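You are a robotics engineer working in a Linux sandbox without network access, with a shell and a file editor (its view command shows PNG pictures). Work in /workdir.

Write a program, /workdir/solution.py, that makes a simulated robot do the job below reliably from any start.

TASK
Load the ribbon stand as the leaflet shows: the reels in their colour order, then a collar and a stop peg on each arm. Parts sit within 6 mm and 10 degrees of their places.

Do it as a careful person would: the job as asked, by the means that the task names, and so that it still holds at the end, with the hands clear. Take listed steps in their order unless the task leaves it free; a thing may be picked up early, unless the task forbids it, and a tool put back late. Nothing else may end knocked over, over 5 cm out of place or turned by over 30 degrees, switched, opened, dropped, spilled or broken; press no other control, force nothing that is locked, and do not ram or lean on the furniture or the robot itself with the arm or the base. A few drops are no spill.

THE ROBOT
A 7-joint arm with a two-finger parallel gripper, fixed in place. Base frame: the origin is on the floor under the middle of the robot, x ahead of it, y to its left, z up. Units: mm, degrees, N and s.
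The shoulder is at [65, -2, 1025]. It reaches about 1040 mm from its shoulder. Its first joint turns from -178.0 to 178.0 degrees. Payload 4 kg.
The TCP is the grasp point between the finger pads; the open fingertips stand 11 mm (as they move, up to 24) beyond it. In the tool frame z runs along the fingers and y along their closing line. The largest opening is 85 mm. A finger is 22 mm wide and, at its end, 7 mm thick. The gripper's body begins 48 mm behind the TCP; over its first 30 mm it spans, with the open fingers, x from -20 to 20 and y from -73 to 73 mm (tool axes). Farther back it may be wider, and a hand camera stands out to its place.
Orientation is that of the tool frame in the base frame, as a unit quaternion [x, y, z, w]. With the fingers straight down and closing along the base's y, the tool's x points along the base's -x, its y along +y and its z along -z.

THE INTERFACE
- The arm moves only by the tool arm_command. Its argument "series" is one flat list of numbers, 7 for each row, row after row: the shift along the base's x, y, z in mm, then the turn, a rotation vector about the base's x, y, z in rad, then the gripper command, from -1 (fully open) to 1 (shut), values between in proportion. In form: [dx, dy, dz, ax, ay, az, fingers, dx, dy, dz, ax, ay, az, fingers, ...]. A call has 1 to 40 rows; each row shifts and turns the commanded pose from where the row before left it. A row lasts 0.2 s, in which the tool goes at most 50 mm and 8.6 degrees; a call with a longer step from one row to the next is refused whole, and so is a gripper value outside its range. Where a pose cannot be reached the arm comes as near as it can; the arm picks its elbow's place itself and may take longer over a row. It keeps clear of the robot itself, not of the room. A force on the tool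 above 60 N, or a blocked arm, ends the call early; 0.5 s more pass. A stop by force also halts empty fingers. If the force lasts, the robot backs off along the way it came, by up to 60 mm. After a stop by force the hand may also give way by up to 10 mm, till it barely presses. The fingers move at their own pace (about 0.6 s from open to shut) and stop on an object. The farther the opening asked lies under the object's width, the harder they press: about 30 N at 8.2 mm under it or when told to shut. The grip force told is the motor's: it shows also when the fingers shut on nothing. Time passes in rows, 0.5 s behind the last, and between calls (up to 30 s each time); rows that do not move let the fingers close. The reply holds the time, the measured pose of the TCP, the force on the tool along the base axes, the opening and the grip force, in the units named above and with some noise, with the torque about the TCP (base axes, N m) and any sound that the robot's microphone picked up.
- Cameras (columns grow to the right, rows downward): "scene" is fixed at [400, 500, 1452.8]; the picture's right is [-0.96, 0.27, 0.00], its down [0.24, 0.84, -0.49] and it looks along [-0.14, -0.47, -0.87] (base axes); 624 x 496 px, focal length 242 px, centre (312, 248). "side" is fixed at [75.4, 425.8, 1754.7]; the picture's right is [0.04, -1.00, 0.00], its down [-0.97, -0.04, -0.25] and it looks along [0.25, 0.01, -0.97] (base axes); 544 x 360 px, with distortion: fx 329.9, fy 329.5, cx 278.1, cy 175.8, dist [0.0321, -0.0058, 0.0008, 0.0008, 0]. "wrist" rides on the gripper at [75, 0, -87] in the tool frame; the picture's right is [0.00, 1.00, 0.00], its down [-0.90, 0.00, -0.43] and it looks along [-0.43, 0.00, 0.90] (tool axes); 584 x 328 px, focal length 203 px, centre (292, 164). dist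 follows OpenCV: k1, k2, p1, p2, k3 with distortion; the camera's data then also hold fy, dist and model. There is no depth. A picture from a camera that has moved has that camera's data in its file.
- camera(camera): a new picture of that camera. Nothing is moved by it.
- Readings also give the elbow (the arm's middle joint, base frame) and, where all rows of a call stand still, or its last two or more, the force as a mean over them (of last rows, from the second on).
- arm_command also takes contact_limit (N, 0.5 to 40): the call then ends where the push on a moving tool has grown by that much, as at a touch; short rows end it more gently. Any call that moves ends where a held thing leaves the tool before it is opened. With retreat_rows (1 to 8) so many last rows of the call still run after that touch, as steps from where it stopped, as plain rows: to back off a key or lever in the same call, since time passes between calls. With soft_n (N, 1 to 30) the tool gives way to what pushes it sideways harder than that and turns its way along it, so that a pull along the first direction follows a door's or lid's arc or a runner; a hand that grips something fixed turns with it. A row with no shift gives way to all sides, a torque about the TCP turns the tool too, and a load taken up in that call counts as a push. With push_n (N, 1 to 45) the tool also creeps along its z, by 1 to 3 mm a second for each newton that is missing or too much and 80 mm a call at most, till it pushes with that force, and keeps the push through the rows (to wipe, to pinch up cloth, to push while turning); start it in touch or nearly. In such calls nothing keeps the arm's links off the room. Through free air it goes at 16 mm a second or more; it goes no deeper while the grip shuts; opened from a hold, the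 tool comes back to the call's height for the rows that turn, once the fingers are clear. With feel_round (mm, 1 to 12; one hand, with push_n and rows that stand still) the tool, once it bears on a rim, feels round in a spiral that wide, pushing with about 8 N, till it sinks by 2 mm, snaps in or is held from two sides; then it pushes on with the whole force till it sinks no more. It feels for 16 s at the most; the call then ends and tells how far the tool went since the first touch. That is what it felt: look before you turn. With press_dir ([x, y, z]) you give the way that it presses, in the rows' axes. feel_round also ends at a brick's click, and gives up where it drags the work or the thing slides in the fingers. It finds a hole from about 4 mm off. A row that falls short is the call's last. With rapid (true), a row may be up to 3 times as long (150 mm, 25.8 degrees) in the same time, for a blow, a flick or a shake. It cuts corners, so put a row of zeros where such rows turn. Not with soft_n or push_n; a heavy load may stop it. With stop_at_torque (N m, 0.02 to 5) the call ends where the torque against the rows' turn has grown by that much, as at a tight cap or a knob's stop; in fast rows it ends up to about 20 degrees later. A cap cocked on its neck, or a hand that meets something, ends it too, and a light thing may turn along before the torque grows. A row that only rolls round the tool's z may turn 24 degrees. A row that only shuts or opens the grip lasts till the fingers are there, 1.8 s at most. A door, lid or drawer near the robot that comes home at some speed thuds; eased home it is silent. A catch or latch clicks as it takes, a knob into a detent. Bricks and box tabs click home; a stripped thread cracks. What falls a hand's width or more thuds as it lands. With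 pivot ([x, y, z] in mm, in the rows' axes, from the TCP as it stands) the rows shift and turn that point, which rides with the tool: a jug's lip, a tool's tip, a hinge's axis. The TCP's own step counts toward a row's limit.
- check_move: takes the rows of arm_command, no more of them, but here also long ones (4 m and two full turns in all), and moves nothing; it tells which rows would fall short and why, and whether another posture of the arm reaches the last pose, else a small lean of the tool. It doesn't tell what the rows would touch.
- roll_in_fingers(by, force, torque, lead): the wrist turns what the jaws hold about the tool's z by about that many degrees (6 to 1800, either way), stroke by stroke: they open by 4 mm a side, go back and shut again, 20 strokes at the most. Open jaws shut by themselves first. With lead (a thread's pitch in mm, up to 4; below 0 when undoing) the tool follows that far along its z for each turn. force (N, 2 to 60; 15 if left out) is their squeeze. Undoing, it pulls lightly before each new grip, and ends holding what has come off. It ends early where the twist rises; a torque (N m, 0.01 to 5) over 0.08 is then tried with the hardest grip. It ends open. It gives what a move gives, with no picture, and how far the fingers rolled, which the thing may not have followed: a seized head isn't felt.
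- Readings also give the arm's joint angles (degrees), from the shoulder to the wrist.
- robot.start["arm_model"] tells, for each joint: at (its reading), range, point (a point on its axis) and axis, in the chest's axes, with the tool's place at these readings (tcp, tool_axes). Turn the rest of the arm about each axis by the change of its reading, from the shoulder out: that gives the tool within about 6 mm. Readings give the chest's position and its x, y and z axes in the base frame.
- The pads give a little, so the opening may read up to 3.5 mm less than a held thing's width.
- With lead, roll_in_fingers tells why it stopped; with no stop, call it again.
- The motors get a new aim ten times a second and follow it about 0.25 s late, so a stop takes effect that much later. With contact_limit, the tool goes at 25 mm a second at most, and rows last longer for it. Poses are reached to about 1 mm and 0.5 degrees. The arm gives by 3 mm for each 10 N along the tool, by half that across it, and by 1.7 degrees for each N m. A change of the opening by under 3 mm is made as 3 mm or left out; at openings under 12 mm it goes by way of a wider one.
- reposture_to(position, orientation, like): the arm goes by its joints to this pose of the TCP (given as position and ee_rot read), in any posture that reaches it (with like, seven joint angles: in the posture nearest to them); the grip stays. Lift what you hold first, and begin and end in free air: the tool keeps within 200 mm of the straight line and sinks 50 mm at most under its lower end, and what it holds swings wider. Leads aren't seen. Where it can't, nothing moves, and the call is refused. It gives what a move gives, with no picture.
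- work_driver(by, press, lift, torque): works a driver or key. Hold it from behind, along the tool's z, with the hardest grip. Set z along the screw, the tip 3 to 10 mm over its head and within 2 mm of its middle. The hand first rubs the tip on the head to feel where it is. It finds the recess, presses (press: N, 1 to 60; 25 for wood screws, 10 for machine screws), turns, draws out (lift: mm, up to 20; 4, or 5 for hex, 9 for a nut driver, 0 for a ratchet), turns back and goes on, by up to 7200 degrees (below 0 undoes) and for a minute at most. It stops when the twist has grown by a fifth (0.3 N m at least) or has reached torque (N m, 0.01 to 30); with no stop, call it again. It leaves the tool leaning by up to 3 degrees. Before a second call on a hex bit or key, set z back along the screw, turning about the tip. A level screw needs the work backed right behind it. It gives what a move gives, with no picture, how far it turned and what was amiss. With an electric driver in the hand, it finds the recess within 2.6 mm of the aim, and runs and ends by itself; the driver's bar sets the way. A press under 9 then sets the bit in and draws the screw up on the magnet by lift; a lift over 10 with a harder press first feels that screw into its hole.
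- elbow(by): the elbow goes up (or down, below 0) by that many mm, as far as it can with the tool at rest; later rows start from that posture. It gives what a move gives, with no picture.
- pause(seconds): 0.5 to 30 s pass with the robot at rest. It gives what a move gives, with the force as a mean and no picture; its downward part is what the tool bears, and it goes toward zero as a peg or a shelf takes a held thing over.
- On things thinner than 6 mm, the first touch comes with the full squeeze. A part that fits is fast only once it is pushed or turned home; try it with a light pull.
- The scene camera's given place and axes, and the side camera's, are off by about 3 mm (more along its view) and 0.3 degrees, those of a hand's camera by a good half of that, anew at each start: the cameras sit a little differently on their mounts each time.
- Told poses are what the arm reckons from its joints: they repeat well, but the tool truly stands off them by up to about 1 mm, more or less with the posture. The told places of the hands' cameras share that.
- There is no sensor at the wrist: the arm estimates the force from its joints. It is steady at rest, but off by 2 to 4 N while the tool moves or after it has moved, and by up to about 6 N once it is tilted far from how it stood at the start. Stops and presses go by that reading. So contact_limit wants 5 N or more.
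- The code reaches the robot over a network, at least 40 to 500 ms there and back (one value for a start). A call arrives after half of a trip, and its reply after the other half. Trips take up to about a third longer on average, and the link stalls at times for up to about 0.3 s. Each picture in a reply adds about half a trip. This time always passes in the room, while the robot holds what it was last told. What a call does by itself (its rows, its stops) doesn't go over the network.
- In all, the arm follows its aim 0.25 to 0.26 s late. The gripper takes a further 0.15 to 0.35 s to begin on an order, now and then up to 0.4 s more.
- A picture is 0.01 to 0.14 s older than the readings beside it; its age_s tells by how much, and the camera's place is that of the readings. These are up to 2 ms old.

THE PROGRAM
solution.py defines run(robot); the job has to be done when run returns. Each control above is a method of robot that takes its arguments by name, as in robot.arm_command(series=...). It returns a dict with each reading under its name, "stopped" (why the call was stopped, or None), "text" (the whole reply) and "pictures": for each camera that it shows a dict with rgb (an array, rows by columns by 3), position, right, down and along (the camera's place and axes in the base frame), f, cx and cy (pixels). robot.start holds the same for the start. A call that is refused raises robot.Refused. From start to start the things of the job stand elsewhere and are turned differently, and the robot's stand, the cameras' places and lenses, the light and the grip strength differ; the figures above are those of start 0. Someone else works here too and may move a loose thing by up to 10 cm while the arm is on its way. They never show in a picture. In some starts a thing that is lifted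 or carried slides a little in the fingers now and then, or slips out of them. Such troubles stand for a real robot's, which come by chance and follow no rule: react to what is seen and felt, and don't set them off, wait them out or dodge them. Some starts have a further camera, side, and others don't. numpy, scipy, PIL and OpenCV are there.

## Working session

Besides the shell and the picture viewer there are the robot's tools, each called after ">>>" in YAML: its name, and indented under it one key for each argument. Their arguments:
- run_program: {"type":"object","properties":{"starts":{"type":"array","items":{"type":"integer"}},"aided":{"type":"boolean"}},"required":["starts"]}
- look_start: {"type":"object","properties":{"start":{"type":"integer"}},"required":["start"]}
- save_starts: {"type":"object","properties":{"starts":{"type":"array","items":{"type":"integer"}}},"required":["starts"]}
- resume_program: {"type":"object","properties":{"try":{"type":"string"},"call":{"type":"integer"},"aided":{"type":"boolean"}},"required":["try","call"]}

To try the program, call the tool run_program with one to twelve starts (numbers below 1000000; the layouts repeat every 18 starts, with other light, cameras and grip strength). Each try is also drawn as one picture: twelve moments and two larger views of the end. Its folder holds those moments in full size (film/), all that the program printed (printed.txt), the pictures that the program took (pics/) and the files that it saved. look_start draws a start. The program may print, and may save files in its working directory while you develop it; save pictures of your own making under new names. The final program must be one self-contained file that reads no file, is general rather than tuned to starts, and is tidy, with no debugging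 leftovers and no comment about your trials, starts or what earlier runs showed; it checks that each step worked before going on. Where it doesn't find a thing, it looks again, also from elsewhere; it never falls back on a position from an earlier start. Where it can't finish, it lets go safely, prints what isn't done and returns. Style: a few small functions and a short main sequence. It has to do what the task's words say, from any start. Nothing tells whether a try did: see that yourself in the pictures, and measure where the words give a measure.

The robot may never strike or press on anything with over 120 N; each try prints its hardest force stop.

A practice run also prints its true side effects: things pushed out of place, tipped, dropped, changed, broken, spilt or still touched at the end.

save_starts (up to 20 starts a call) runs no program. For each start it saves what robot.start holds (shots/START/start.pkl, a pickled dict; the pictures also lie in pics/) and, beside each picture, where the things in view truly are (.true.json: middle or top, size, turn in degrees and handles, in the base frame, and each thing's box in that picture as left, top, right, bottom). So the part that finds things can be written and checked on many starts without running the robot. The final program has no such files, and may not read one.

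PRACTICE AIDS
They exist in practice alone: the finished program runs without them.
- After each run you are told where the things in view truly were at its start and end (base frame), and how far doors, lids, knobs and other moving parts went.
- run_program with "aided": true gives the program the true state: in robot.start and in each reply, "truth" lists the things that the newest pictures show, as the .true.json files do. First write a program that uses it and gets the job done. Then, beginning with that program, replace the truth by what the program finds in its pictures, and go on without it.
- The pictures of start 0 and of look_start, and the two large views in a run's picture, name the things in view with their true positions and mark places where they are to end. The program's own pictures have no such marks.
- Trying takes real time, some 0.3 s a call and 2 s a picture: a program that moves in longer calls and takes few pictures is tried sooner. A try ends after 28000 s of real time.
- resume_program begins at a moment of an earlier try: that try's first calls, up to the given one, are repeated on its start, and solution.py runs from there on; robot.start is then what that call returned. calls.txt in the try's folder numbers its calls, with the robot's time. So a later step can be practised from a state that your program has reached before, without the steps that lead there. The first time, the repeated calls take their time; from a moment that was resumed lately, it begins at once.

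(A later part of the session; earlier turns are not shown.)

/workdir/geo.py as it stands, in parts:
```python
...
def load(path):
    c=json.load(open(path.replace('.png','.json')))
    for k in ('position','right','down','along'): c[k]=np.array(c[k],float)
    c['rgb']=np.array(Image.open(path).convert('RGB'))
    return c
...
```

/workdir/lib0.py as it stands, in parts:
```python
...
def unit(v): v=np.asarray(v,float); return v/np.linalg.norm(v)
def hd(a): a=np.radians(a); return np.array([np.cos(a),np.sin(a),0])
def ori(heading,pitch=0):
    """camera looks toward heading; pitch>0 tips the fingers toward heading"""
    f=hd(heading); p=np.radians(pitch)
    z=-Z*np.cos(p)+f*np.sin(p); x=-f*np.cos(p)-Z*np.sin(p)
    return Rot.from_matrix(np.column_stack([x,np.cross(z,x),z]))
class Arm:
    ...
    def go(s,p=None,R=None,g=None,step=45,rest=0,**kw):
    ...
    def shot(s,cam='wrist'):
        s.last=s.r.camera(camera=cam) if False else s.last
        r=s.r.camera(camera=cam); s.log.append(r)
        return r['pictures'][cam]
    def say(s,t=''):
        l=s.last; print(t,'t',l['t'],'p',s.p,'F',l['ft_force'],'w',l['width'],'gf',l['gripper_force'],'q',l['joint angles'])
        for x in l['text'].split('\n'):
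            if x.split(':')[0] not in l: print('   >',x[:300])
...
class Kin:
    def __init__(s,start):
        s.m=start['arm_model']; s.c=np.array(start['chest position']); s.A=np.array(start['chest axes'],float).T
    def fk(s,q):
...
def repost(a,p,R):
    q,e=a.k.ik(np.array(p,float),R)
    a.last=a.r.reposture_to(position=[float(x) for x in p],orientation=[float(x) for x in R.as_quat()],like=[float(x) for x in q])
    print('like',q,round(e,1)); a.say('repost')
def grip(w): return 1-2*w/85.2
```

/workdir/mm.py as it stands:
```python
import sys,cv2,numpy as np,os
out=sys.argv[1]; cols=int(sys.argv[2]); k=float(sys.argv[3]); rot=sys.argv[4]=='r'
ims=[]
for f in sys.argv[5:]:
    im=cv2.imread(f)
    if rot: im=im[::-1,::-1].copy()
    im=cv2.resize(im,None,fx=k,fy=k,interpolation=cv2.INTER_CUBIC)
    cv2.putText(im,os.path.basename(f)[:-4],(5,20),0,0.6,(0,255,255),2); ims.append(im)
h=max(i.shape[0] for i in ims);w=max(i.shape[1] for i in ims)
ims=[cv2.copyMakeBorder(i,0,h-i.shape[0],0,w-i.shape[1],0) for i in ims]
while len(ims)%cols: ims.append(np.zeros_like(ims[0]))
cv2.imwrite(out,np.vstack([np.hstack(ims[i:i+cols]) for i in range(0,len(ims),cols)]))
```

>>> run_program:
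  starts: [0]
  aided: true

```text
start 0: the program ran to its end; ended at 208 s after 136 calls; force stops 2, the hardest at 60 N; side effects: none; picture: runs/005_start0/film.png
truly, at the start (base frame, mm): narrow ribbon reel middle [226.0, 499.0, 763.0], turned 130.0 degrees; narrow ribbon reel middle [443.0, 283.0, 763.0], turned 130.0 degrees; narrow ribbon reel middle [267.0, 458.0, 763.0], turned 130.0 degrees; narrow ribbon reel middle [484.0, 242.0, 763.0], turned 130.0 degrees; narrow ribbon reel middle [185.0, 540.0, 763.0], turned 130.0 degrees; narrow ribbon reel middle [402.0, 324.0, 763.0], turned 130.0 degrees; wooden collar middle [144.0, 581.0, 754.0], turned -49.0 degrees; stop peg middle [219.0, 417.0, 737.0], turned 17.0 degrees; wooden collar middle [525.0, 201.0, 754.0], turned -49.0 degrees; stop peg middle [582.0, 234.0, 737.0], turned 8.0 degrees
truly, at the end (base frame, mm): narrow ribbon reel middle [430.0, 529.0, 838.0], turned -135.0 degrees; narrow ribbon reel middle [390.0, 445.0, 759.0], turned -136.0 degrees; narrow ribbon reel middle [397.0, 562.0, 838.0], turned -135.0 degrees; narrow ribbon reel middle [472.0, 487.0, 838.0], turned 45.0 degrees; narrow ribbon reel middle [413.0, 398.0, 743.0], turned 74.0 degrees; narrow ribbon reel middle [506.0, 452.0, 838.0], turned -135.0 degrees; wooden collar middle [383.0, 576.0, 838.0], turned -135.0 degrees; stop peg middle [219.0, 417.0, 737.0], turned 17.0 degrees; wooden collar middle [521.0, 438.0, 838.0], turned 45.0 degrees; stop peg middle [582.0, 234.0, 737.0], turned 8.0 degrees; leaflet middle [667.0, 591.0, 863.0], turned -47.0 degrees
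6, -66.2]
up t 172.2 p [529.4 196.6 848.5] F [-0.8, 0.0, -0.5] w 39.6 gf 29.8 q [22.7, 38.6, 0.4, 89.8, -0.7, 51.6, -67.3]
front t 175.0 p [567.7 390.7 851.7] F [-0.5, 1.0, -0.5] w 39.6 gf 30.2 q [38.2, 55.1, 2.0, 54.3, -2.0, 70.9, -81.2]
on t 177.0 p [546.5 413.  853. ] F [0.4, 1.4, -0.6] w 39.6 gf 30.1 q [41.3, 54.3, 2.4, 55.6, -1.8, 69.9, -84.1]
near t 178.6 p [533.2 426.7 853. ] F [0.0, 1.0, 0.4] w 39.6 gf 29.9 q [42.9, 54.2, 2.5, 55.9, -2.1, 69.9, -86.1]
seat t 180.1 p [525.  434.2 852.7] F [1.7, -0.4, 2.4] w 39.6 gf 29.5 q [44.0, 54.1, 2.5, 56.2, -2.2, 69.7, -87.1]
at 90.1330018984153
rest t 181.3 p [524.8 434.4 852.6] F [1.6, -0.3, 2.5] w 39.6 gf 29.2 q [44.0, 54.1, 2.5, 56.2, -2.2, 69.6, -87.1]
at 89.85015949011846
open t 182.5 p [523.8 434.8 852.1] F [0.8, 1.3, 0.3] w 59.5 gf 0.2 q [44.1, 54.1, 2.5, 56.4, -2.2, 69.5, -87.2]
{'name': 'wooden collar', 'centre': [520.0, 438.0, 838.0], 'size': [40.0, 40.0, 14.0], 'yaw': -135.0, 'tilt': 90, 'foot_top_z': [818.0, 859.0]}
like [81.62 43.27  0.   64.84  0.   71.89 53.28] 0.0
repost t 191.8 p [143.8 581.1 924.3] F [0.3, 0.8, 0.1] w 59.5 gf 0.0 q [80.5, 43.2, -2.5, 65.0, 1.9, 71.7, 52.1]
{'name': 'wooden collar', 'centre': [144.0, 581.0, 754.0], 'size': [40.0, 40.0, 14.0], 'yaw': -49.0, 'tilt': 90, 'foot_top_z': [734.0, 774.0]}
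down t 194.6 p [140.  584.8 767.9] F [-0.2, 1.8, -0.7] w 85.2 gf 0.1 q [81.1, 54.5, -2.0, 73.2, 2.1, 52.4, 51.5]
grip t 196.1 p [140.9 584.9 767.6] F [-0.4, 1.7, -0.7] w 39.6 gf 30.1 q [81.0, 54.5, -2.0, 73.3, 2.1, 52.4, 51.5]
up t 197.3 p [139.9 584.8 848.8] F [1.2, 0.3, -0.3] w 39.6 gf 29.3 q [80.7, 48.2, -2.9, 69.9, 2.5, 62.1, 51.2]
front t 199.4 p [337.3 623.5 852.6] F [-1.2, -0.4, -0.4] w 39.6 gf 29.9 q [65.1, 62.5, -2.7, 38.2, 2.3, 79.3, 67.9]
on t 201.4 p [357.7 600.7 853.1] F [-0.1, 0.4, -0.8] w 39.6 gf 30.2 q [62.4, 60.0, -3.2, 43.5, 2.6, 76.4, 70.6]
near t 202.3 p [371.9 587.3 852.1] F [-0.3, 1.7, 0.3] w 39.6 gf 29.9 q [61.0, 58.9, -3.0, 46.0, 2.9, 74.9, 71.4]
seat t 203.7 p [380.4 580.  852.8] F [-0.9, 1.0, 0.5] w 39.6 gf 29.7 q [59.8, 59.2, -3.4, 45.3, 2.9, 76.0, 72.9]
at 90.2118309605642
rest t 204.9 p [380.3 580.1 852.8] F [-0.8, 0.7, 0.3] w 39.6 gf 29.7 q [59.8, 59.2, -3.4, 45.4, 2.9, 76.0, 72.9]
at 90.3532521647126
open t 206.2 p [380.3 580.1 852.7] F [-0.5, 1.5, -0.3] w 60.5 gf 0.2 q [59.8, 59.2, -3.4, 45.4, 2.9, 76.0, 72.9]
{'name': 'wooden collar', 'centre': [383.0, 576.0, 838.0], 'size': [40.0, 40.0, 14.0], 'yaw': -135.0, 'tilt': 90, 'foot_top_z': [816.0, 861.0]}
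```

```bash
cd /workdir; head -95 runs/005_start0/printed.txt | sed 's/ q \[.*//' | cut -c1-220
```

```text
like [ 29.56  29.98   0.    87.84  -0.    62.17 -74.66] 0.0
repost t 10.1 p [483.6 241.5 932.5] F [-0.1, 0.1, 0.4] w 85.2 gf 0.1
{'name': 'narrow ribbon reel', 'centre': [484.0, 242.0, 763.0], 'size': [58.0, 58.0, 26.0], 'yaw': 130.0, 'tilt': 90, 'foot_top_z': [734.0, 792.0]}
down t 12.8 p [483.6 242.1 769.9] F [-0.3, -0.5, 0.5] w 85.2 gf 0.1
grip t 14.7 p [483.5 242.  769.8] F [-0.2, -0.5, 0.5] w 57.6 gf 29.8
up t 15.9 p [483.4 241.7 850.2] F [1.1, 1.2, -0.4] w 57.6 gf 29.3
front t 17.8 p [569.1 390.7 845.9] F [-0.4, -0.4, -1.3] w 57.6 gf 29.9
on t 19.8 p [547.1 412.3 845.3] F [0.5, -1.2, -0.5] w 57.6 gf 29.4
near t 21.8 p [476.9 481.5 846.1] F [-0.6, 0.1, 0.0] w 57.6 gf 30.2
seat t 23.3 p [472.3 486.6 846.2] F [1.8, -4.5, 0.2] w 57.6 gf 29.7
at 15.316470227296495
rest t 24.5 p [472.3 486.6 846.2] F [1.9, -4.3, 0.1] w 57.6 gf 29.8
at 15.316470227296495
open t 26.9 p [473.4 486.3 846.6] F [-0.9, -0.4, -0.3] w 75.7 gf 0.0
{'name': 'narrow ribbon reel', 'centre': [472.0, 487.0, 838.0], 'size': [58.0, 58.0, 26.0], 'yaw': 45.0, 'tilt': 90, 'foot_top_z': [809.0, 868.0]}
like [71.43 34.64  0.   79.49  0.   65.87 63.47] 0.0
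repost t 37.0 p [225.5 499.  933. ] F [1.7, 0.6, 0.6] w 75.7 gf 0.1
{'name': 'narrow ribbon reel', 'centre': [226.0, 499.0, 763.0], 'size': [58.0, 58.0, 26.0], 'yaw': 130.0, 'tilt': 90, 'foot_top_z': [734.0, 792.0]}
down t 39.9 p [225.6 498.5 769.7] F [-0.8, 0.4, -0.2] w 85.2 gf 0.0
grip t 41.7 p [225.7 498.4 769.6] F [-0.6, 0.4, -0.3] w 57.6 gf 29.5
up t 42.9 p [225.8 499.1 850.1] F [-0.7, -1.2, -1.2] w 57.6 gf 29.9
front t 44.8 p [337.2 623.3 845.3] F [-1.6, 0.6, -0.8] w 57.6 gf 29.3
on t 46.9 p [357.3 601.7 845.8] F [-0.6, 0.9, -0.8] w 57.6 gf 29.8
near t 48.1 p [426.3 533.  846.7] F [-0.8, 0.4, 0.8] w 57.6 gf 29.8
STOP stopped in row 5: the force on the tool changed by as much as was asked; the commanded pose now lies on the row's line, as far along as the tool got
seat t 50.0 p [430.6 528.7 846. ] F [0.1, 1.3, 1.1] w 57.6 gf 29.6
at 17.939429122716597
rest t 51.3 p [430.5 528.6 846. ] F [0.4, 0.9, 0.9] w 57.6 gf 30.2
at 17.93922171680228
open t 52.5 p [430.8 529.  845.6] F [0.2, 0.8, 1.0] w 74.4 gf 0.0
{'name': 'narrow ribbon reel', 'centre': [472.0, 487.0, 838.0], 'size': [58.0, 58.0, 26.0], 'yaw': 45.0, 'tilt': 90, 'foot_top_z': [809.0, 868.0]}
like [  76.82   38.31    0.     72.66    0.     69.04 -121.92] 0.0
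repost t 64.9 p [184.4 540.  933. ] F [0.6, 0.8, -0.2] w 74.4 gf 0.1
{'name': 'narrow ribbon reel', 'centre': [185.0, 540.0, 763.0], 'size': [58.0, 58.0, 26.0], 'yaw': 130.0, 'tilt': 90, 'foot_top_z': [734.0, 792.0]}
down t 67.7 p [184.6 539.8 770.2] F [-0.6, -0.4, -0.3] w 85.2 gf 0.1
grip t 69.7 p [184.1 539.8 770.2] F [-0.2, -0.2, -0.6] w 57.6 gf 30.1
up t 71.0 p [185.6 539.6 850.2] F [-0.8, 0.3, -1.5] w 57.6 gf 29.9
STOP stopped in row 9: the arm was blocked (hand on something outside); the commanded pose is now the measured one
front t 73.7 p [380.9 475.2 857. ] F [-3.5, -0.3, 2.9] w 57.6 gf 29.7
STOP stopped in row 1: the force on the tool changed by as much as was asked; the commanded pose now lies on the row's line, as far along as the tool got
on t 75.1 p [380.9 475.4 857.2] F [-1.8, 0.4, 2.8] w 57.6 gf 28.9
STOP stopped in row 3: the arm was blocked (hand on something outside); the commanded pose is now the measured one
near t 76.5 p [382.9 472.5 862.9] F [-2.5, 1.5, 4.7] w 57.6 gf 30.2
STOP stopped in row 3: the force on the tool changed by as much as was asked; the commanded pose now lies on the row's line, as far along as the tool got
seat t 77.8 p [382.7 472.7 862.7] F [-1.2, 0.8, 2.4] w 57.6 gf 29.4
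at -38.10412298221781
rest t 79.0 p [382.7 472.7 862.7] F [-0.4, 1.3, 1.9] w 57.6 gf 30.2
at -38.10412298221781
open t 80.2 p [376.  467.1 859.7] F [-11.8, -11.3, 3.9] w 71.6 gf 0.0
{'name': 'narrow ribbon reel', 'centre': [472.0, 487.0, 838.0], 'size': [58.0, 58.0, 26.0], 'yaw': 45.0, 'tilt': 90, 'foot_top_z': [809.0, 868.0]}
like [36.29 28.56  0.   90.32 -0.   61.12 98.61] 0.0
repost t 92.0 p [442.8 283.1 933.1] F [-0.4, 1.2, -1.0] w 74.8 gf 0.1
{'name': 'narrow ribbon reel', 'centre': [443.0, 283.0, 763.0], 'size': [58.0, 58.0, 26.0], 'yaw': 130.0, 'tilt': 90, 'foot_top_z': [734.0, 792.0]}
down t 94.8 p [443.1 282.7 770.4] F [-0.3, 0.7, 1.2] w 85.2 gf 0.1
grip t 96.8 p [443.1 283.1 770.5] F [-0.1, 0.6, 0.9] w 57.6 gf 29.5
up t 98.0 p [442.8 283.  850.9] F [0.5, -0.5, 0.2] w 57.6 gf 29.7
STOP stopped in row 6: the force on the tool passed its limit at 60 N (the readings are from after the stop); the commanded pose is now the measured one
front t 99.9 p [393.9 439.5 848.7] F [-0.7, -0.7, -0.2] w 57.6 gf 29.6
STOP stopped in row 1: the force on the tool changed by as much as was asked; the commanded pose now lies on the row's line, as far along as the tool got
on t 101.3 p [394.  440.6 849.2] F [-0.9, -1.7, 0.8] w 57.6 gf 30.0
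STOP stopped in row 3: the force on the tool passed its limit at 60 N (the readings are from after the stop); the commanded pose is now the measured one
near t 102.4 p [393.9 448.4 852.9] F [-2.5, -1.0, 3.2] w 57.6 gf 29.8
STOP stopped in row 3: the force on the tool changed by as much as was asked; the commanded pose now lies on the row's line, as far along as the tool got
seat t 103.5 p [393.9 448.5 853. ] F [-1.2, 0.5, 1.7] w 57.6 gf 29.7
at -12.940911536481675
rest t 104.8 p [393.9 448.5 852.8] F [-1.0, 0.2, 2.7] w 57.6 gf 29.7
at -12.940911536481675
open t 106.0 p [393.2 448.1 851.8] F [-2.7, -1.8, 2.0] w 74.4 gf 0.1
{'name': 'narrow ribbon reel', 'centre': [472.0, 487.0, 838.0], 'size': [58.0, 58.0, 26.0], 'yaw': 45.0, 'tilt': 90, 'foot_top_z': [809.0, 868.0]}
like [ 43.29  27.94   0.    91.39  -0.    60.67 -88.38] 0.0
repost t 116.6 p [402.4 324.5 932.9] F [-0.3, 1.0, -0.8] w 74.4 gf 0.0
{'name': 'narrow ribbon reel', 'centre': [402.0, 324.0, 763.0], 'size': [58.0, 58.0, 26.0], 'yaw': 130.0, 'tilt': 90, 'foot_top_z': [734.0, 792.0]}
down t 119.3 p [402.  324.4 770.3] F [0.6, 1.2, 0.4] w 85.2 gf 0.2
grip t 121.2 p [402.1 324.4 770.4] F [0.5, 1.2, 0.4] w 57.6 gf 30.0
up t 122.5 p [401.2 324.  850.2] F [-0.1, 0.9, -0.7] w 57.6 gf 29.3
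front t 124.3 p [569.3 391.1 846. ] F [-1.3, 1.0, 0.2] w 57.6 gf 29.9
on t 126.4 p [546.8 411.9 846. ] F [1.3, 0.9, -0.6] w 57.6 gf 29.8
near t 127.5 p [514.  445.  845.7] F [0.8, -0.3, 2.4] w 57.6 gf 29.6
seat t 128.9 p [507.8 451.2 845.5] F [1.8, -1.7, 3.0] w 57.6 gf 29.9
at 65.45018339495127
rest t 130.1 p [507.8 451.3 845.5] F [1.8, -1.7, 3.0] w 57.6 gf 29.7
at 65.37936908991989
open t 131.4 p [507.7 451.3 844.5] F [1.6, 0.1, 0.4] w 74.8 gf 0.1
{'name': 'narrow ribbon reel', 'centre': [472.0, 487.0, 838.0], 'size': [58.0, 58.0, 26.0], 'yaw': 45.0, 'tilt': 90, 'foot_top_z': [809.0, 868.0]}
like [65.51 31.75  0.   84.72 -0.   63.53 69.4 ] 0.0
repost t 141.7 p [267.1 458.3 933.5] F [1.2, 0.3, -0.3] w 74.8 gf 0.0
{'name': 'narrow ribbon reel', 'centre': [267.0, 458.0, 763.0], 'size': [58.0, 58.0, 26.0], 'yaw': 130.0, 'tilt': 90, 'foot_top_z': [734.0, 792.0]}
down t 144.6 p [267.4 457.8 770.5] F [1.0, 2.2, 0.2] w 85.2 gf 0.1
grip t 146.3 p [267.3 457.7 770.3] F [0.9, 2.1, 0.2] w 57.6 gf 29.1
up t 147.6 p [266.6 457.7 849.8] F [-0.3, 1.1, -0.1] w 57.6 gf 29.8
front t 149.6 p [336.6 623.1 845.9] F [-0.5, -0.8, 0.8] w 57.6 gf 29.8
on t 151.6 p [357.9 601.4 845.6] F [-1.1, 1.9, 0.9] w 57.6 gf 29.5
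near t 152.7 p [390.8 569.5 846.2] F [-0.2, 0.1, -0.8] w 57.6 gf 29.4
seat t 154.1 p [397.8 561.4 845.6] F [-0.3, 0.4, 0.3] w 57.6 gf 30.2
at 64.25476977836418
```

View /workdir/runs/005_start0/film.png

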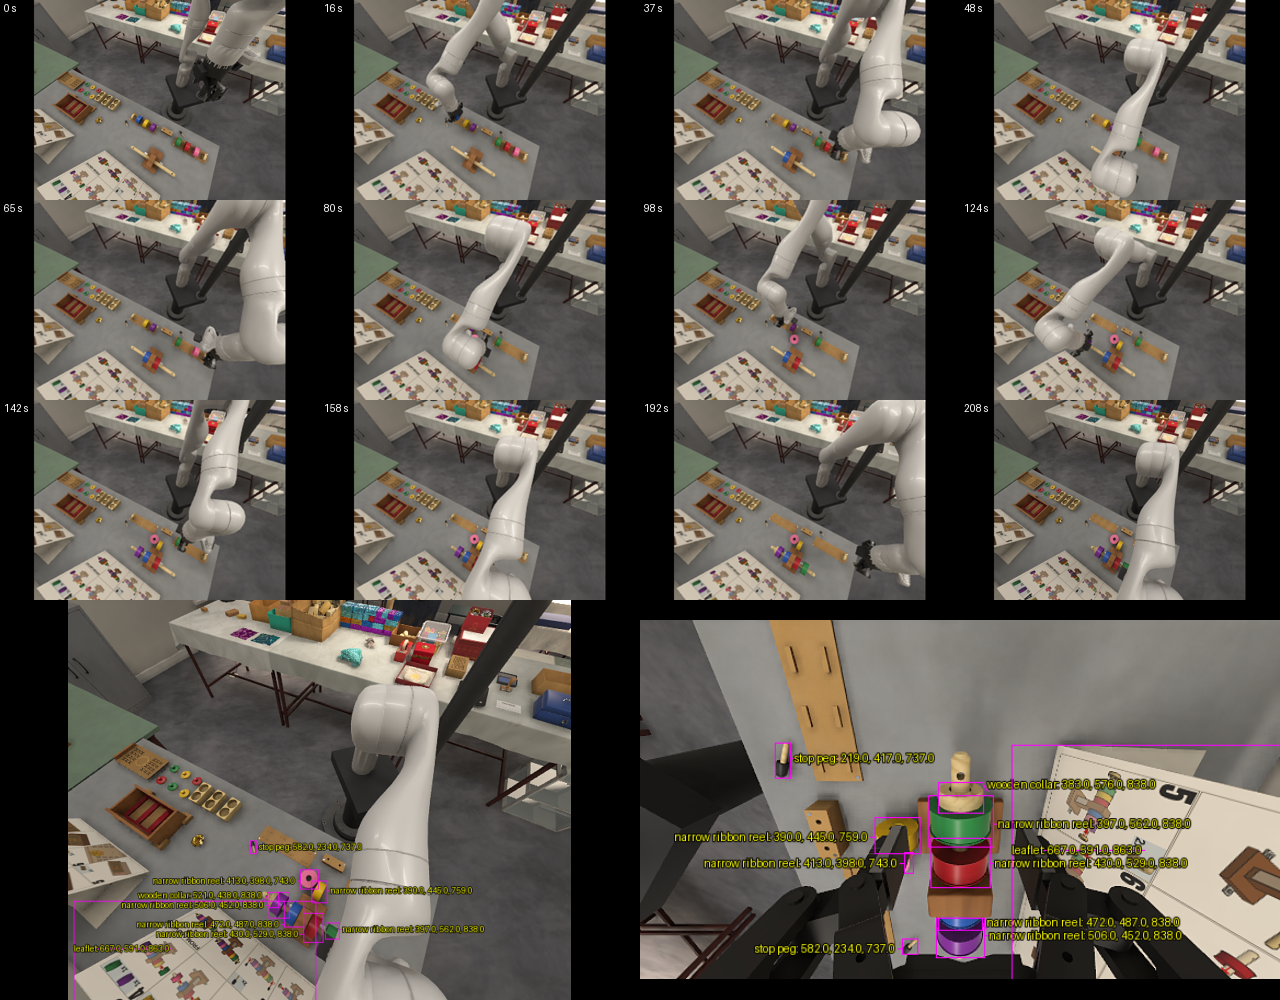

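```bash
cd /workdir; cat lib0.py > solution.py; cat >> solution.py <<'E'
def run(robot):
    a=Arm(robot); a.k=Kin(robot.start) if 'arm_model' in robot.start else None
    print(robot.start.keys())
    HR=np.array([535.88,423.17,847.3]); HL=np.array([369.07,590.47,847.3]); M=(HR+HL)/2-Z*7.6; u=unit(HL-HR); n=np.cross(u,Z)
    def truth(name,near):
        r=robot.camera(camera='wrist')
        c=[t for t in r.get('truth',[]) if name in t['name']]
        if not c: print('none'); return
        t=min(c,key=lambda t:np.linalg.norm(np.array(t['centre'])[:2]-near[:2])); print(t); return t
    def touch(p,R):
        a.go(p+Z*6,R,rest=2); a.say('pre')
        a.go(p-Z*6,R,step=2,contact_limit=8); a.say('touch')
        a.go(rest=3); a.say('rest')
        for i in range(5):
            a.last=robot.arm_command(series=[0,0,0.7,0,0,0,a.g]+[0,0,0,0,0,0,a.g]*2); a.say(' back')
    c=np.array([219,417,737.]); d=hd(107); head=c-13*d
    R=ori(-73)
    repost(a,head+Z*170,R); a.go(g=grip(30))
    a.go(head+Z*60,R,rest=1); truth('peg',c)
    touch(head*[1,1,0]+Z*(730+22.5),R)
    a.go(head*[1,1,0]+Z*(730+25),R,rest=1); a.say('down')
    a.go(g=1); a.say('grip'); truth('peg',c)
    a.go(head+Z*60,R,rest=1); truth('peg',c)
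    spot=(M+u*215-n*55)*[1,1,0]
    a.go(spot+Z*800,R); R=ori(-180); a.go(spot+Z*800,R)
    a.go(spot+Z*(730+25.5),R,step=15,rest=1); a.say('put'); a.go(g=grip(30)); a.go(spot+Z*830,rest=1)
    t=truth('peg',spot)
    R=ori(-180,-45)
    repost(a,spot+Z*830,R); t=truth('peg',spot)
    c=np.array(t['centre'],float); d=hd(0); head=c-13*d
    corner=R.apply([-11,0,22.5])
    p=head*[1,1,0]+Z*730-corner
    a.go(p+Z*30,R,rest=1); a.shot()
    touch(p,R)
    a.go(rest=1); a.shot(); a.shot('scene'); a.shot('side')
    a.go(g=1); a.say('grip'); truth('peg',c)
    a.go(p+Z*100,R,rest=1); truth('peg',c)
    R=ori(-270,45)
    a.go(p+Z*200)
    repost(a,HR+Z*120,R); truth('peg',HR)
    a.go(HR+Z*70-hd(90)*10,R,rest=1); truth('peg',HR); a.shot('scene'); a.shot('side')
E
python3 - <<'E'
import pickle
s=pickle.load(open('/workdir/shots/0/start.pkl','rb'))
src=open('/workdir/solution.py').read()
src=src.replace("a.k=Kin(robot.start) if 'arm_model' in robot.start else None","a.k=Kin(robot.start if 'arm_model' in robot.start else dict(robot.start,arm_model=%r))"%s['arm_model'])
open('/workdir/solution.py','w').write(src)
E
```

```text
(no output)
```

>>> resume_program:
  try: "005_start0"
  call: 135
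  aided: true

```text
start 0: the program ran to its end; ended at 269 s after 50 calls; force stops 2, the hardest at 60 N; side effects: ribbon peg l is still touched; picture: runs/006_start0/film.png
truly, at the start (base frame, mm): narrow ribbon reel middle [226.0, 499.0, 763.0], turned 130.0 degrees; narrow ribbon reel middle [443.0, 283.0, 763.0], turned 130.0 degrees; narrow ribbon reel middle [267.0, 458.0, 763.0], turned 130.0 degrees; narrow ribbon reel middle [484.0, 242.0, 763.0], turned 130.0 degrees; narrow ribbon reel middle [185.0, 540.0, 763.0], turned 130.0 degrees; narrow ribbon reel middle [402.0, 324.0, 763.0], turned 130.0 degrees; wooden collar middle [144.0, 581.0, 754.0], turned -49.0 degrees; stop peg middle [219.0, 417.0, 737.0], turned 17.0 degrees; wooden collar middle [525.0, 201.0, 754.0], turned -49.0 degrees; stop peg middle [582.0, 234.0, 737.0], turned 8.0 degrees
truly, at the end (base frame, mm): narrow ribbon reel middle [430.0, 529.0, 838.0], turned -135.0 degrees; narrow ribbon reel middle [390.0, 445.0, 759.0], turned -136.0 degrees; narrow ribbon reel middle [397.0, 562.0, 838.0], turned -135.0 degrees; narrow ribbon reel middle [472.0, 487.0, 838.0], turned 45.0 degrees; narrow ribbon reel middle [413.0, 398.0, 743.0], turned 74.0 degrees; narrow ribbon reel middle [506.0, 452.0, 838.0], turned -135.0 degrees; wooden collar middle [383.0, 576.0, 838.0], turned -135.0 degrees; stop peg middle [536.0, 434.0, 896.0], turned -147.0 degrees; wooden collar middle [521.0, 438.0, 838.0], turned -135.0 degrees; stop peg middle [582.0, 234.0, 737.0], turned 8.0 degrees; leaflet middle [667.0, 591.0, 863.0], turned -47.0 degrees; stick-on rosette middle [780.0, 151.0, 740.0], turned -45.0 degrees; waxed holder block middle [653.0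, 59.0, 746.0], turned 43.0 degrees
put t 235.3 p [261.3 620.4 756. ] F [0.6, 1.0, 0.9] w 14.0 gf 30.2 q [80.4, 63.8, 21.2, 56.0, -21.2, 63.2, -61.0]
{'name': 'stop peg', 'centre': [274.0, 624.0, 737.0], 'size': [14.0, 14.0, 48.0], 'yaw': -90.0, 'tilt': 90, 'foot_top_z': [727.0, 747.0]}
like [  91.46   60.36    0.     65.45   50.44   66.48 -117.85] 0.0
repost t 242.2 p [261.4 620.2 829.6] F [-0.2, -1.5, 0.0] w 30.4 gf 0.1 q [92.0, 60.4, 1.2, 65.3, 49.2, 66.2, -117.0]
{'name': 'stop peg', 'centre': [274.0, 624.0, 737.0], 'size': [14.0, 14.0, 48.0], 'yaw': -90.0, 'tilt': 90, 'foot_top_z': [727.0, 747.0]}
pre t 245.1 p [252.6 624.2 760. ] F [0.1, -0.5, 0.1] w 30.4 gf 0.0 q [93.4, 67.4, 2.6, 63.8, 49.6, 62.5, -121.9]
STOP stopped in row 7: the force on the tool changed by as much as was asked; the commanded pose now lies on the row's line, as far along as the tool got
touch t 247.2 p [252.5 624.3 754.4] F [-1.0, -0.5, 1.7] w 30.4 gf 0.1 q [93.6, 68.0, 2.8, 63.6, 49.5, 62.2, -122.1]
rest t 248.7 p [252.8 624.3 754.4] F [-0.6, -0.4, 1.1] w 30.4 gf 0.1 q [93.5, 68.0, 2.8, 63.6, 49.6, 62.2, -122.2]
 back t 249.9 p [252.8 624.3 754.4] F [-0.5, -0.5, 1.1] w 30.4 gf 0.1 q [93.5, 68.0, 2.8, 63.6, 49.6, 62.2, -122.2]
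 back t 251.2 p [252.5 624.3 755.7] F [-0.3, -0.3, 0.4] w 30.4 gf 0.1 q [93.5, 67.9, 2.8, 63.7, 49.5, 62.2, -122.1]
 back t 252.4 p [252.7 624.3 756.5] F [-0.5, -0.6, 0.3] w 30.4 gf 0.1 q [93.5, 67.8, 2.8, 63.7, 49.5, 62.3, -122.0]
 back t 253.6 p [252.7 624.2 756.4] F [-0.5, -0.6, 0.3] w 30.4 gf 0.0 q [93.5, 67.8, 2.8, 63.7, 49.5, 62.3, -122.0]
 back t 254.8 p [252.5 624.5 757.5] F [-0.3, -0.8, -0.1] w 30.4 gf 0.0 q [93.5, 67.7, 2.8, 63.7, 49.5, 62.3, -121.9]
grip t 257.8 p [252.5 624.5 757.5] F [-0.3, -0.8, -0.1] w 13.7 gf 30.0 q [93.5, 67.7, 2.8, 63.7, 49.5, 62.3, -121.9]
{'name': 'stop peg', 'centre': [274.0, 624.0, 737.0], 'size': [14.0, 14.0, 48.0], 'yaw': -90.0, 'tilt': 90, 'foot_top_z': [727.0, 747.0]}
{'name': 'stop peg', 'centre': [274.0, 624.0, 833.0], 'size': [14.0, 14.0, 48.0], 'yaw': -90.0, 'tilt': 90, 'foot_top_z': [824.0, 843.0]}
like [ 23.11  37.39   0.    86.04 -56.09  51.6  -78.39] 0.0
repost t 266.9 p [535.9 422.6 967.3] F [1.9, 2.9, -1.3] w 13.7 gf 30.0 q [22.8, 37.3, -0.4, 86.2, -55.9, 51.3, -78.2]
{'name': 'stop peg', 'centre': [536.0, 443.0, 946.0], 'size': [14.0, 14.0, 48.0], 'yaw': -147.0, 'tilt': 0, 'foot_top_z': [922.0, 970.0]}
{'name': 'stop peg', 'centre': [536.0, 434.0, 896.0], 'size': [14.0, 14.0, 48.0], 'yaw': -147.0, 'tilt': 0, 'foot_top_z': [872.0, 920.0]}
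```

```bash
cd /workdir; head -22 runs/006_start0/printed.txt | cut -c1-250; ls runs/006_start0/pics | grep png | tr '\n' ' ';  python3 mm.py v/a.png 3 1 n $(ls runs/006_start0/pics/*.png | tail -n 15)
```

```text
dict_keys(['stopped', 'text', 't', 'position', 'ee_rot', 'ft_force', 'moment', 'width', 'gripper_force', 'joint angles', 'elbow', "joints allow a turn about the tool's z of", 'chest position', 'chest axes', 'stops so far', 'truth', 'pictures', 'arm_m
like [ 67.88  25.86   0.   100.63   0.    53.51  39.11] 0.0
repost t 211.1 p [222.3 404.6 907. ] F [0.6, 0.2, 0.1] w 60.5 gf 0.1 q [67.5, 25.8, -0.6, 100.8, 0.3, 53.4, 38.7]
{'name': 'stop peg', 'centre': [219.0, 417.0, 737.0], 'size': [14.0, 14.0, 48.0], 'yaw': 17.0, 'tilt': 90, 'foot_top_z': [730.0, 744.0]}
pre t 215.4 p [222.6 404.4 758.3] F [-0.1, 0.7, 0.5] w 29.6 gf 0.1 q [67.0, 41.5, -1.3, 108.5, 1.7, 30.0, 37.5]
STOP stopped in row 6: the force on the tool changed by as much as was asked; the commanded pose now lies on the row's line, as far along as the tool got
touch t 217.2 p [222.8 404.9 753.4] F [-0.1, 1.5, 1.2] w 29.6 gf 0.1 q [67.0, 42.1, -1.4, 108.5, 1.8, 29.3, 37.4]
rest t 218.6 p [222.7 404.9 753.6] F [-0.1, 1.1, 0.5] w 29.6 gf 0.1 q [67.7, 42.1, -0.8, 108.6, 2.1, 29.2, 36.9]
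 back t 219.9 p [222.7 404.9 753.6] F [0.0, 1.1, 0.5] w 29.6 gf 0.0 q [67.7, 42.1, -0.8, 108.6, 2.0, 29.2, 36.9]
 back t 221.1 p [222.6 404.7 754.6] F [-0.3, 0.8, -0.3] w 29.6 gf 0.1 q [67.7, 41.9, -0.8, 108.6, 2.1, 29.3, 36.8]
 back t 222.4 p [222.7 405.  755.9] F [-0.2, 1.0, -0.5] w 29.6 gf 0.0 q [67.7, 41.8, -0.9, 108.6, 2.1, 29.5, 36.8]
 back t 223.6 p [222.7 405.  755.9] F [-0.2, 1.0, -0.5] w 29.6 gf 0.0 q [67.7, 41.8, -0.9, 108.6, 2.1, 29.5, 36.8]
 back t 224.8 p [222.9 404.8 756.7] F [-0.2, 0.8, -0.7] w 29.6 gf 0.1 q [67.6, 41.7, -0.9, 108.6, 2.1, 29.6, 36.8]
down t 225.8 p [222.9 404.9 755.7] F [-0.1, 1.0, 0.2] w 29.6 gf 0.1 q [66.8, 41.9, -1.5, 108.5, 2.0, 29.6, 37.7]
grip t 227.1 p [222.9 404.9 754.7] F [-0.1, 0.9, 0.5] w 14.0 gf 29.6 q [66.8, 42.1, -1.5, 108.2, 2.0, 30.0, 37.7]
{'name': 'stop peg', 'centre': [219.0, 417.0, 737.0], 'size': [14.0, 14.0, 48.0], 'yaw': 17.0, 'tilt': 90, 'foot_top_z': [730.0, 744.0]}
{'name': 'stop peg', 'centre': [219.0, 417.0, 780.0], 'size': [14.0, 14.0, 48.0], 'yaw': 17.0, 'tilt': 90, 'foot_top_z': [772.0, 787.0]}
put t 235.3 p [261.3 620.4 756. ] F [0.6, 1.0, 0.9] w 14.0 gf 30.2 q [80.4, 63.8, 21.2, 56.0, -21.2, 63.2, -61.0]
{'name': 'stop peg', 'centre': [274.0, 624.0, 737.0], 'size': [14.0, 14.0, 48.0], 'yaw': -90.0, 'tilt': 90, 'foot_top_z': [727.0, 747.0]}
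like [  91.46   60.36    0.     65.45   50.44   66.48 -117.85] 0.0
repost t 242.2 p [261.4 620.2 829.6] F [-0.2, -1.5, 0.0] w 30.4 gf 0.1 q [92.0, 60.4, 1.2, 65.3, 49.2, 66.2, -117.0]
{'name': 'stop peg', 'centre': [274.0, 624.0, 737.0], 'size': [14.0, 14.0, 48.0], 'yaw': -90.0, 'tilt': 90, 'foot_top_z': [727.0, 747.0]}
166_wrist.png 178_wrist.png 180_wrist.png 186_wrist.png 189_wrist.png 191_wrist.png 202_wrist.png 203_scene.png 204_side.png 206_wrist.png 208_wrist.png 211_wrist.png 213_wrist.png 214_scene.png 215_side.png 
```

View /workdir/v/a.png

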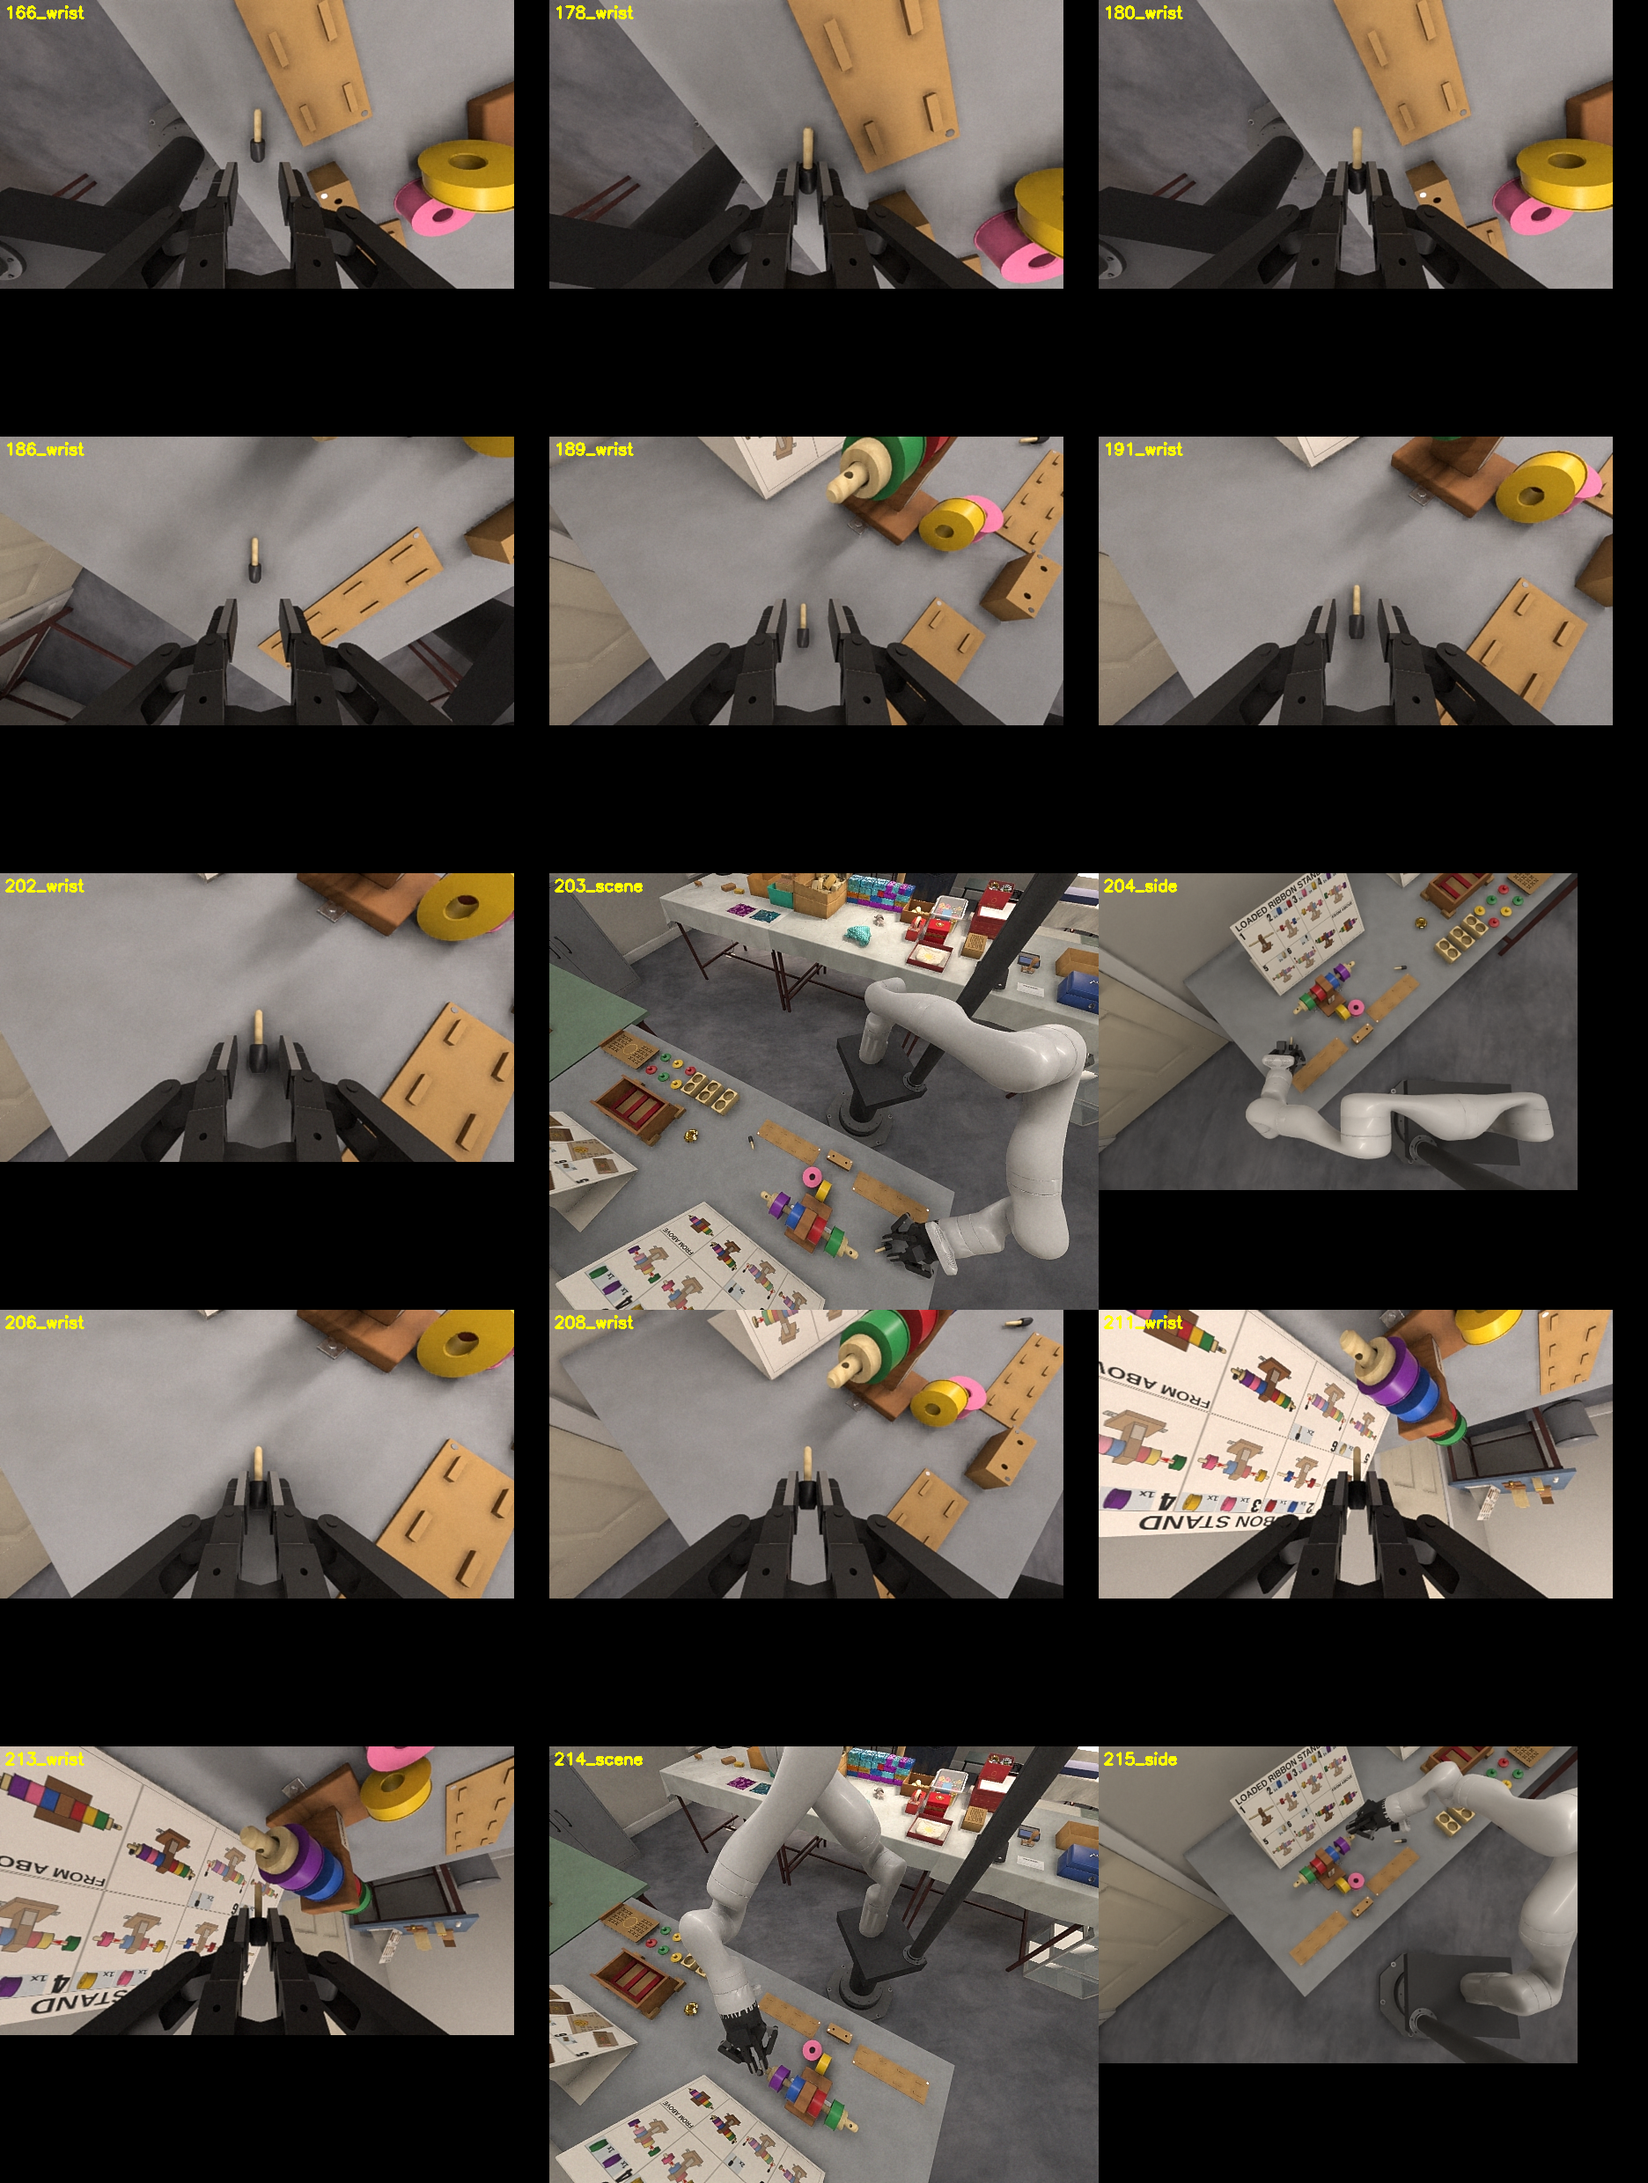

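```bash
cd /workdir; tail -4 runs/006_start0/calls.txt; cat lib0.py > solution.py; cat >> solution.py <<'E'
def run(robot):
    a=Arm(robot); a.g=1
    HR=np.array([535.88,423.17,847.3]); R=ori(-270,45); f=hd(90); s=hd(0)
    def truth():
        r=robot.camera(camera='wrist')
        for t in r['truth']:
            if 'peg' in t['name'] and t['centre'][2]>800: print('   ',t['centre'],t['tilt'],np.array(t['centre'])-a.p)
    def settle(p):
        for i in range(6):
            a.go(p,R,rest=1)
            if np.linalg.norm((a.p-p)[:2])<0.35: break
    tip=f*20.5-Z*45.5
    for df,ds in [(0,0),(1,0),(-1,0),(0,1),(0,-1),(2,0),(-2,0),(0,2),(0,-2),(3,0),(-3,0),(0,0)]:
        p=HR-tip+f*df+s*ds
        settle(p+Z*3); p0=a.p
        a.go(p0-Z*13,R,step=2,contact_limit=7)
        print(df,ds,'from',p0-(HR-tip),'to',a.p-(HR-tip),a.last['ft_force']); truth()
        if (df,ds)!=(0,0) or not a.log: a.go(p0+Z*2,step=5); a.log.append(1)
    a.go(HR-tip-Z*13,R,step=2,contact_limit=7); a.say(); truth()
    a.go(g=grip(20)); a.say(); truth()
    a.go(a.p-R.apply([0,0,50]),step=15); truth()
E
```

```text
182 268.4 s arm_command
183 268.5 s camera
184 268.7 s camera
185 268.9 s camera
```

>>> resume_program:
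  try: "006_start0"
  call: 182
  aided: true

```text
start 0: the program ran to its end; ended at 352 s after 79 calls; force stops 0; side effects: none; picture: runs/007_start0/film.png
truly, at the start (base frame, mm): narrow ribbon reel middle [226.0, 499.0, 763.0], turned 130.0 degrees; narrow ribbon reel middle [443.0, 283.0, 763.0], turned 130.0 degrees; narrow ribbon reel middle [267.0, 458.0, 763.0], turned 130.0 degrees; narrow ribbon reel middle [484.0, 242.0, 763.0], turned 130.0 degrees; narrow ribbon reel middle [185.0, 540.0, 763.0], turned 130.0 degrees; narrow ribbon reel middle [402.0, 324.0, 763.0], turned 130.0 degrees; wooden collar middle [144.0, 581.0, 754.0], turned -49.0 degrees; stop peg middle [219.0, 417.0, 737.0], turned 17.0 degrees; wooden collar middle [525.0, 201.0, 754.0], turned -49.0 degrees; stop peg middle [582.0, 234.0, 737.0], turned 8.0 degrees
truly, at the end (base frame, mm): narrow ribbon reel middle [430.0, 529.0, 838.0], turned -135.0 degrees; narrow ribbon reel middle [390.0, 445.0, 759.0], turned -136.0 degrees; narrow ribbon reel middle [397.0, 562.0, 838.0], turned -135.0 degrees; narrow ribbon reel middle [472.0, 487.0, 838.0], turned 45.0 degrees; narrow ribbon reel middle [413.0, 398.0, 743.0], turned 74.0 degrees; narrow ribbon reel middle [506.0, 452.0, 838.0], turned -135.0 degrees; wooden collar middle [383.0, 576.0, 838.0], turned -135.0 degrees; stop peg middle [588.0, 519.0, 737.0], turned 25.0 degrees; wooden collar middle [520.0, 438.0, 838.0], turned -135.0 degrees; stop peg middle [582.0, 234.0, 737.0], turned 8.0 degrees; leaflet middle [667.0, 591.0, 863.0], turned -47.0 degrees; stick-on rosette middle [780.0, 151.0, 740.0], turned -45.0 degrees; waxed holder block middle [653.0, 59.0, 746.0], turned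 43.0 degrees; waxed holder block middle [707.0, 4.0, 746.0], turned 45.0 degrees
 0.5  20.4 -21.3]
1 0 from [0.12 1.03 3.  ] to [ -0.78   0.53 -10.9 ] [1.8, 2.6, 0.1]
    [535.0, 424.0, 860.0] 2 [ -0.1  20.8 -21.9]
-1 0 from [-0.08 -0.77  3.6 ] to [ -0.18   0.33 -10.  ] [-0.1, 3.2, 1.8]
    [536.0, 424.0, 861.0] 2 [  0.3  21.  -21.8]
STOP stopped in row 5: the force on the tool changed by as much as was asked; the commanded pose now lies on the row's line, as far along as the tool got
0 1 from [ 1.02 -0.17  2.  ] to [ 0.82  0.73 -0.4 ] [1.2, 2.9, 1.2]
    [537.0, 425.0, 871.0] 4 [  0.3  21.6 -21.4]
0 -1 from [-0.88  0.23  3.2 ] to [ -0.98  -0.07 -10.  ] [2.4, 3.0, 1.5]
    [535.0, 424.0, 861.0] 3 [  0.1  21.4 -21.8]
STOP stopped in row 6: the force on the tool changed by as much as was asked; the commanded pose now lies on the row's line, as far along as the tool got
2 0 from [-0.28  1.93  2.9 ] to [ 0.52  1.63 -0.2 ] [2.0, 1.7, 1.3]
    [536.0, 426.0, 871.0] 3 [ -0.4  21.7 -21.6]
-2 0 from [-0.28 -1.97  3.  ] to [-0.18 -1.37 -9.3 ] [0.1, 3.4, 3.1]
    [535.0, 423.0, 862.0] 4 [ -0.7  21.7 -21.5]
STOP stopped in row 6: the force on the tool changed by as much as was asked; the commanded pose now lies on the row's line, as far along as the tool got
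0 2 from [ 1.72 -0.27  3.1 ] to [ 1.62 -0.57 -0.2 ] [2.3, 2.2, 2.4]
    [537.0, 424.0, 871.0] 6 [ -0.5  21.9 -21.6]
STOP stopped in row 6: the force on the tool changed by as much as was asked; the commanded pose now lies on the row's line, as far along as the tool got
0 -2 from [-1.68  0.03  3.3 ] to [-1.58 -0.37  0.2 ] [1.5, 2.3, 2.5]
    [534.0, 424.0, 872.0] 7 [ -0.3  21.7 -21. ]
STOP stopped in row 7: the force on the tool changed by as much as was asked; the commanded pose now lies on the row's line, as far along as the tool got
3 0 from [0.42 3.63 2.4 ] to [ 0.72  3.93 -1.7 ] [1.8, 1.7, 0.4]
    [537.0, 430.0, 870.0] 13 [  0.4  23.4 -21.1]
STOP stopped in row 6: the force on the tool changed by as much as was asked; the commanded pose now lies on the row's line, as far along as the tool got
-3 0 from [ 0.62 -3.27  3.6 ] to [ 0.72 -3.57 -0.8 ] [1.9, 2.7, 2.0]
    [536.0, 422.0, 871.0] 12 [ -0.6  22.9 -21. ]
0 0 from [ 0.02 -0.57  2.7 ] to [ 1.82 -0.27 -8.7 ] [3.8, 3.6, 3.2]
    [538.0, 428.0, 864.0] 21 [  0.3  25.6 -20.1]
 t 348.0 p [536.5 403.  880.1] F [4.4, 4.2, 3.6] w 13.7 gf 30.4 q [17.7, 44.5, -5.4, 91.9, -61.5, 43.9, -64.4]
    [537.0, 429.0, 860.0] 24 [  0.5  26.  -20.1]
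 t 349.9 p [536.5 402.9 879.9] F [1.0, 2.6, 1.4] w 19.6 gf 0.1 q [17.7, 44.5, -5.4, 91.9, -61.5, 43.9, -64.3]
```

```bash
cd /workdir; ls runs/005_start0/pics/*wrist.png | wc -l; python3 mm.py v/a.png 3 1 n $(ls runs/005_start0/pics/*wrist.png | sed -n '2,6p;32,38p')
```

```text
41
```

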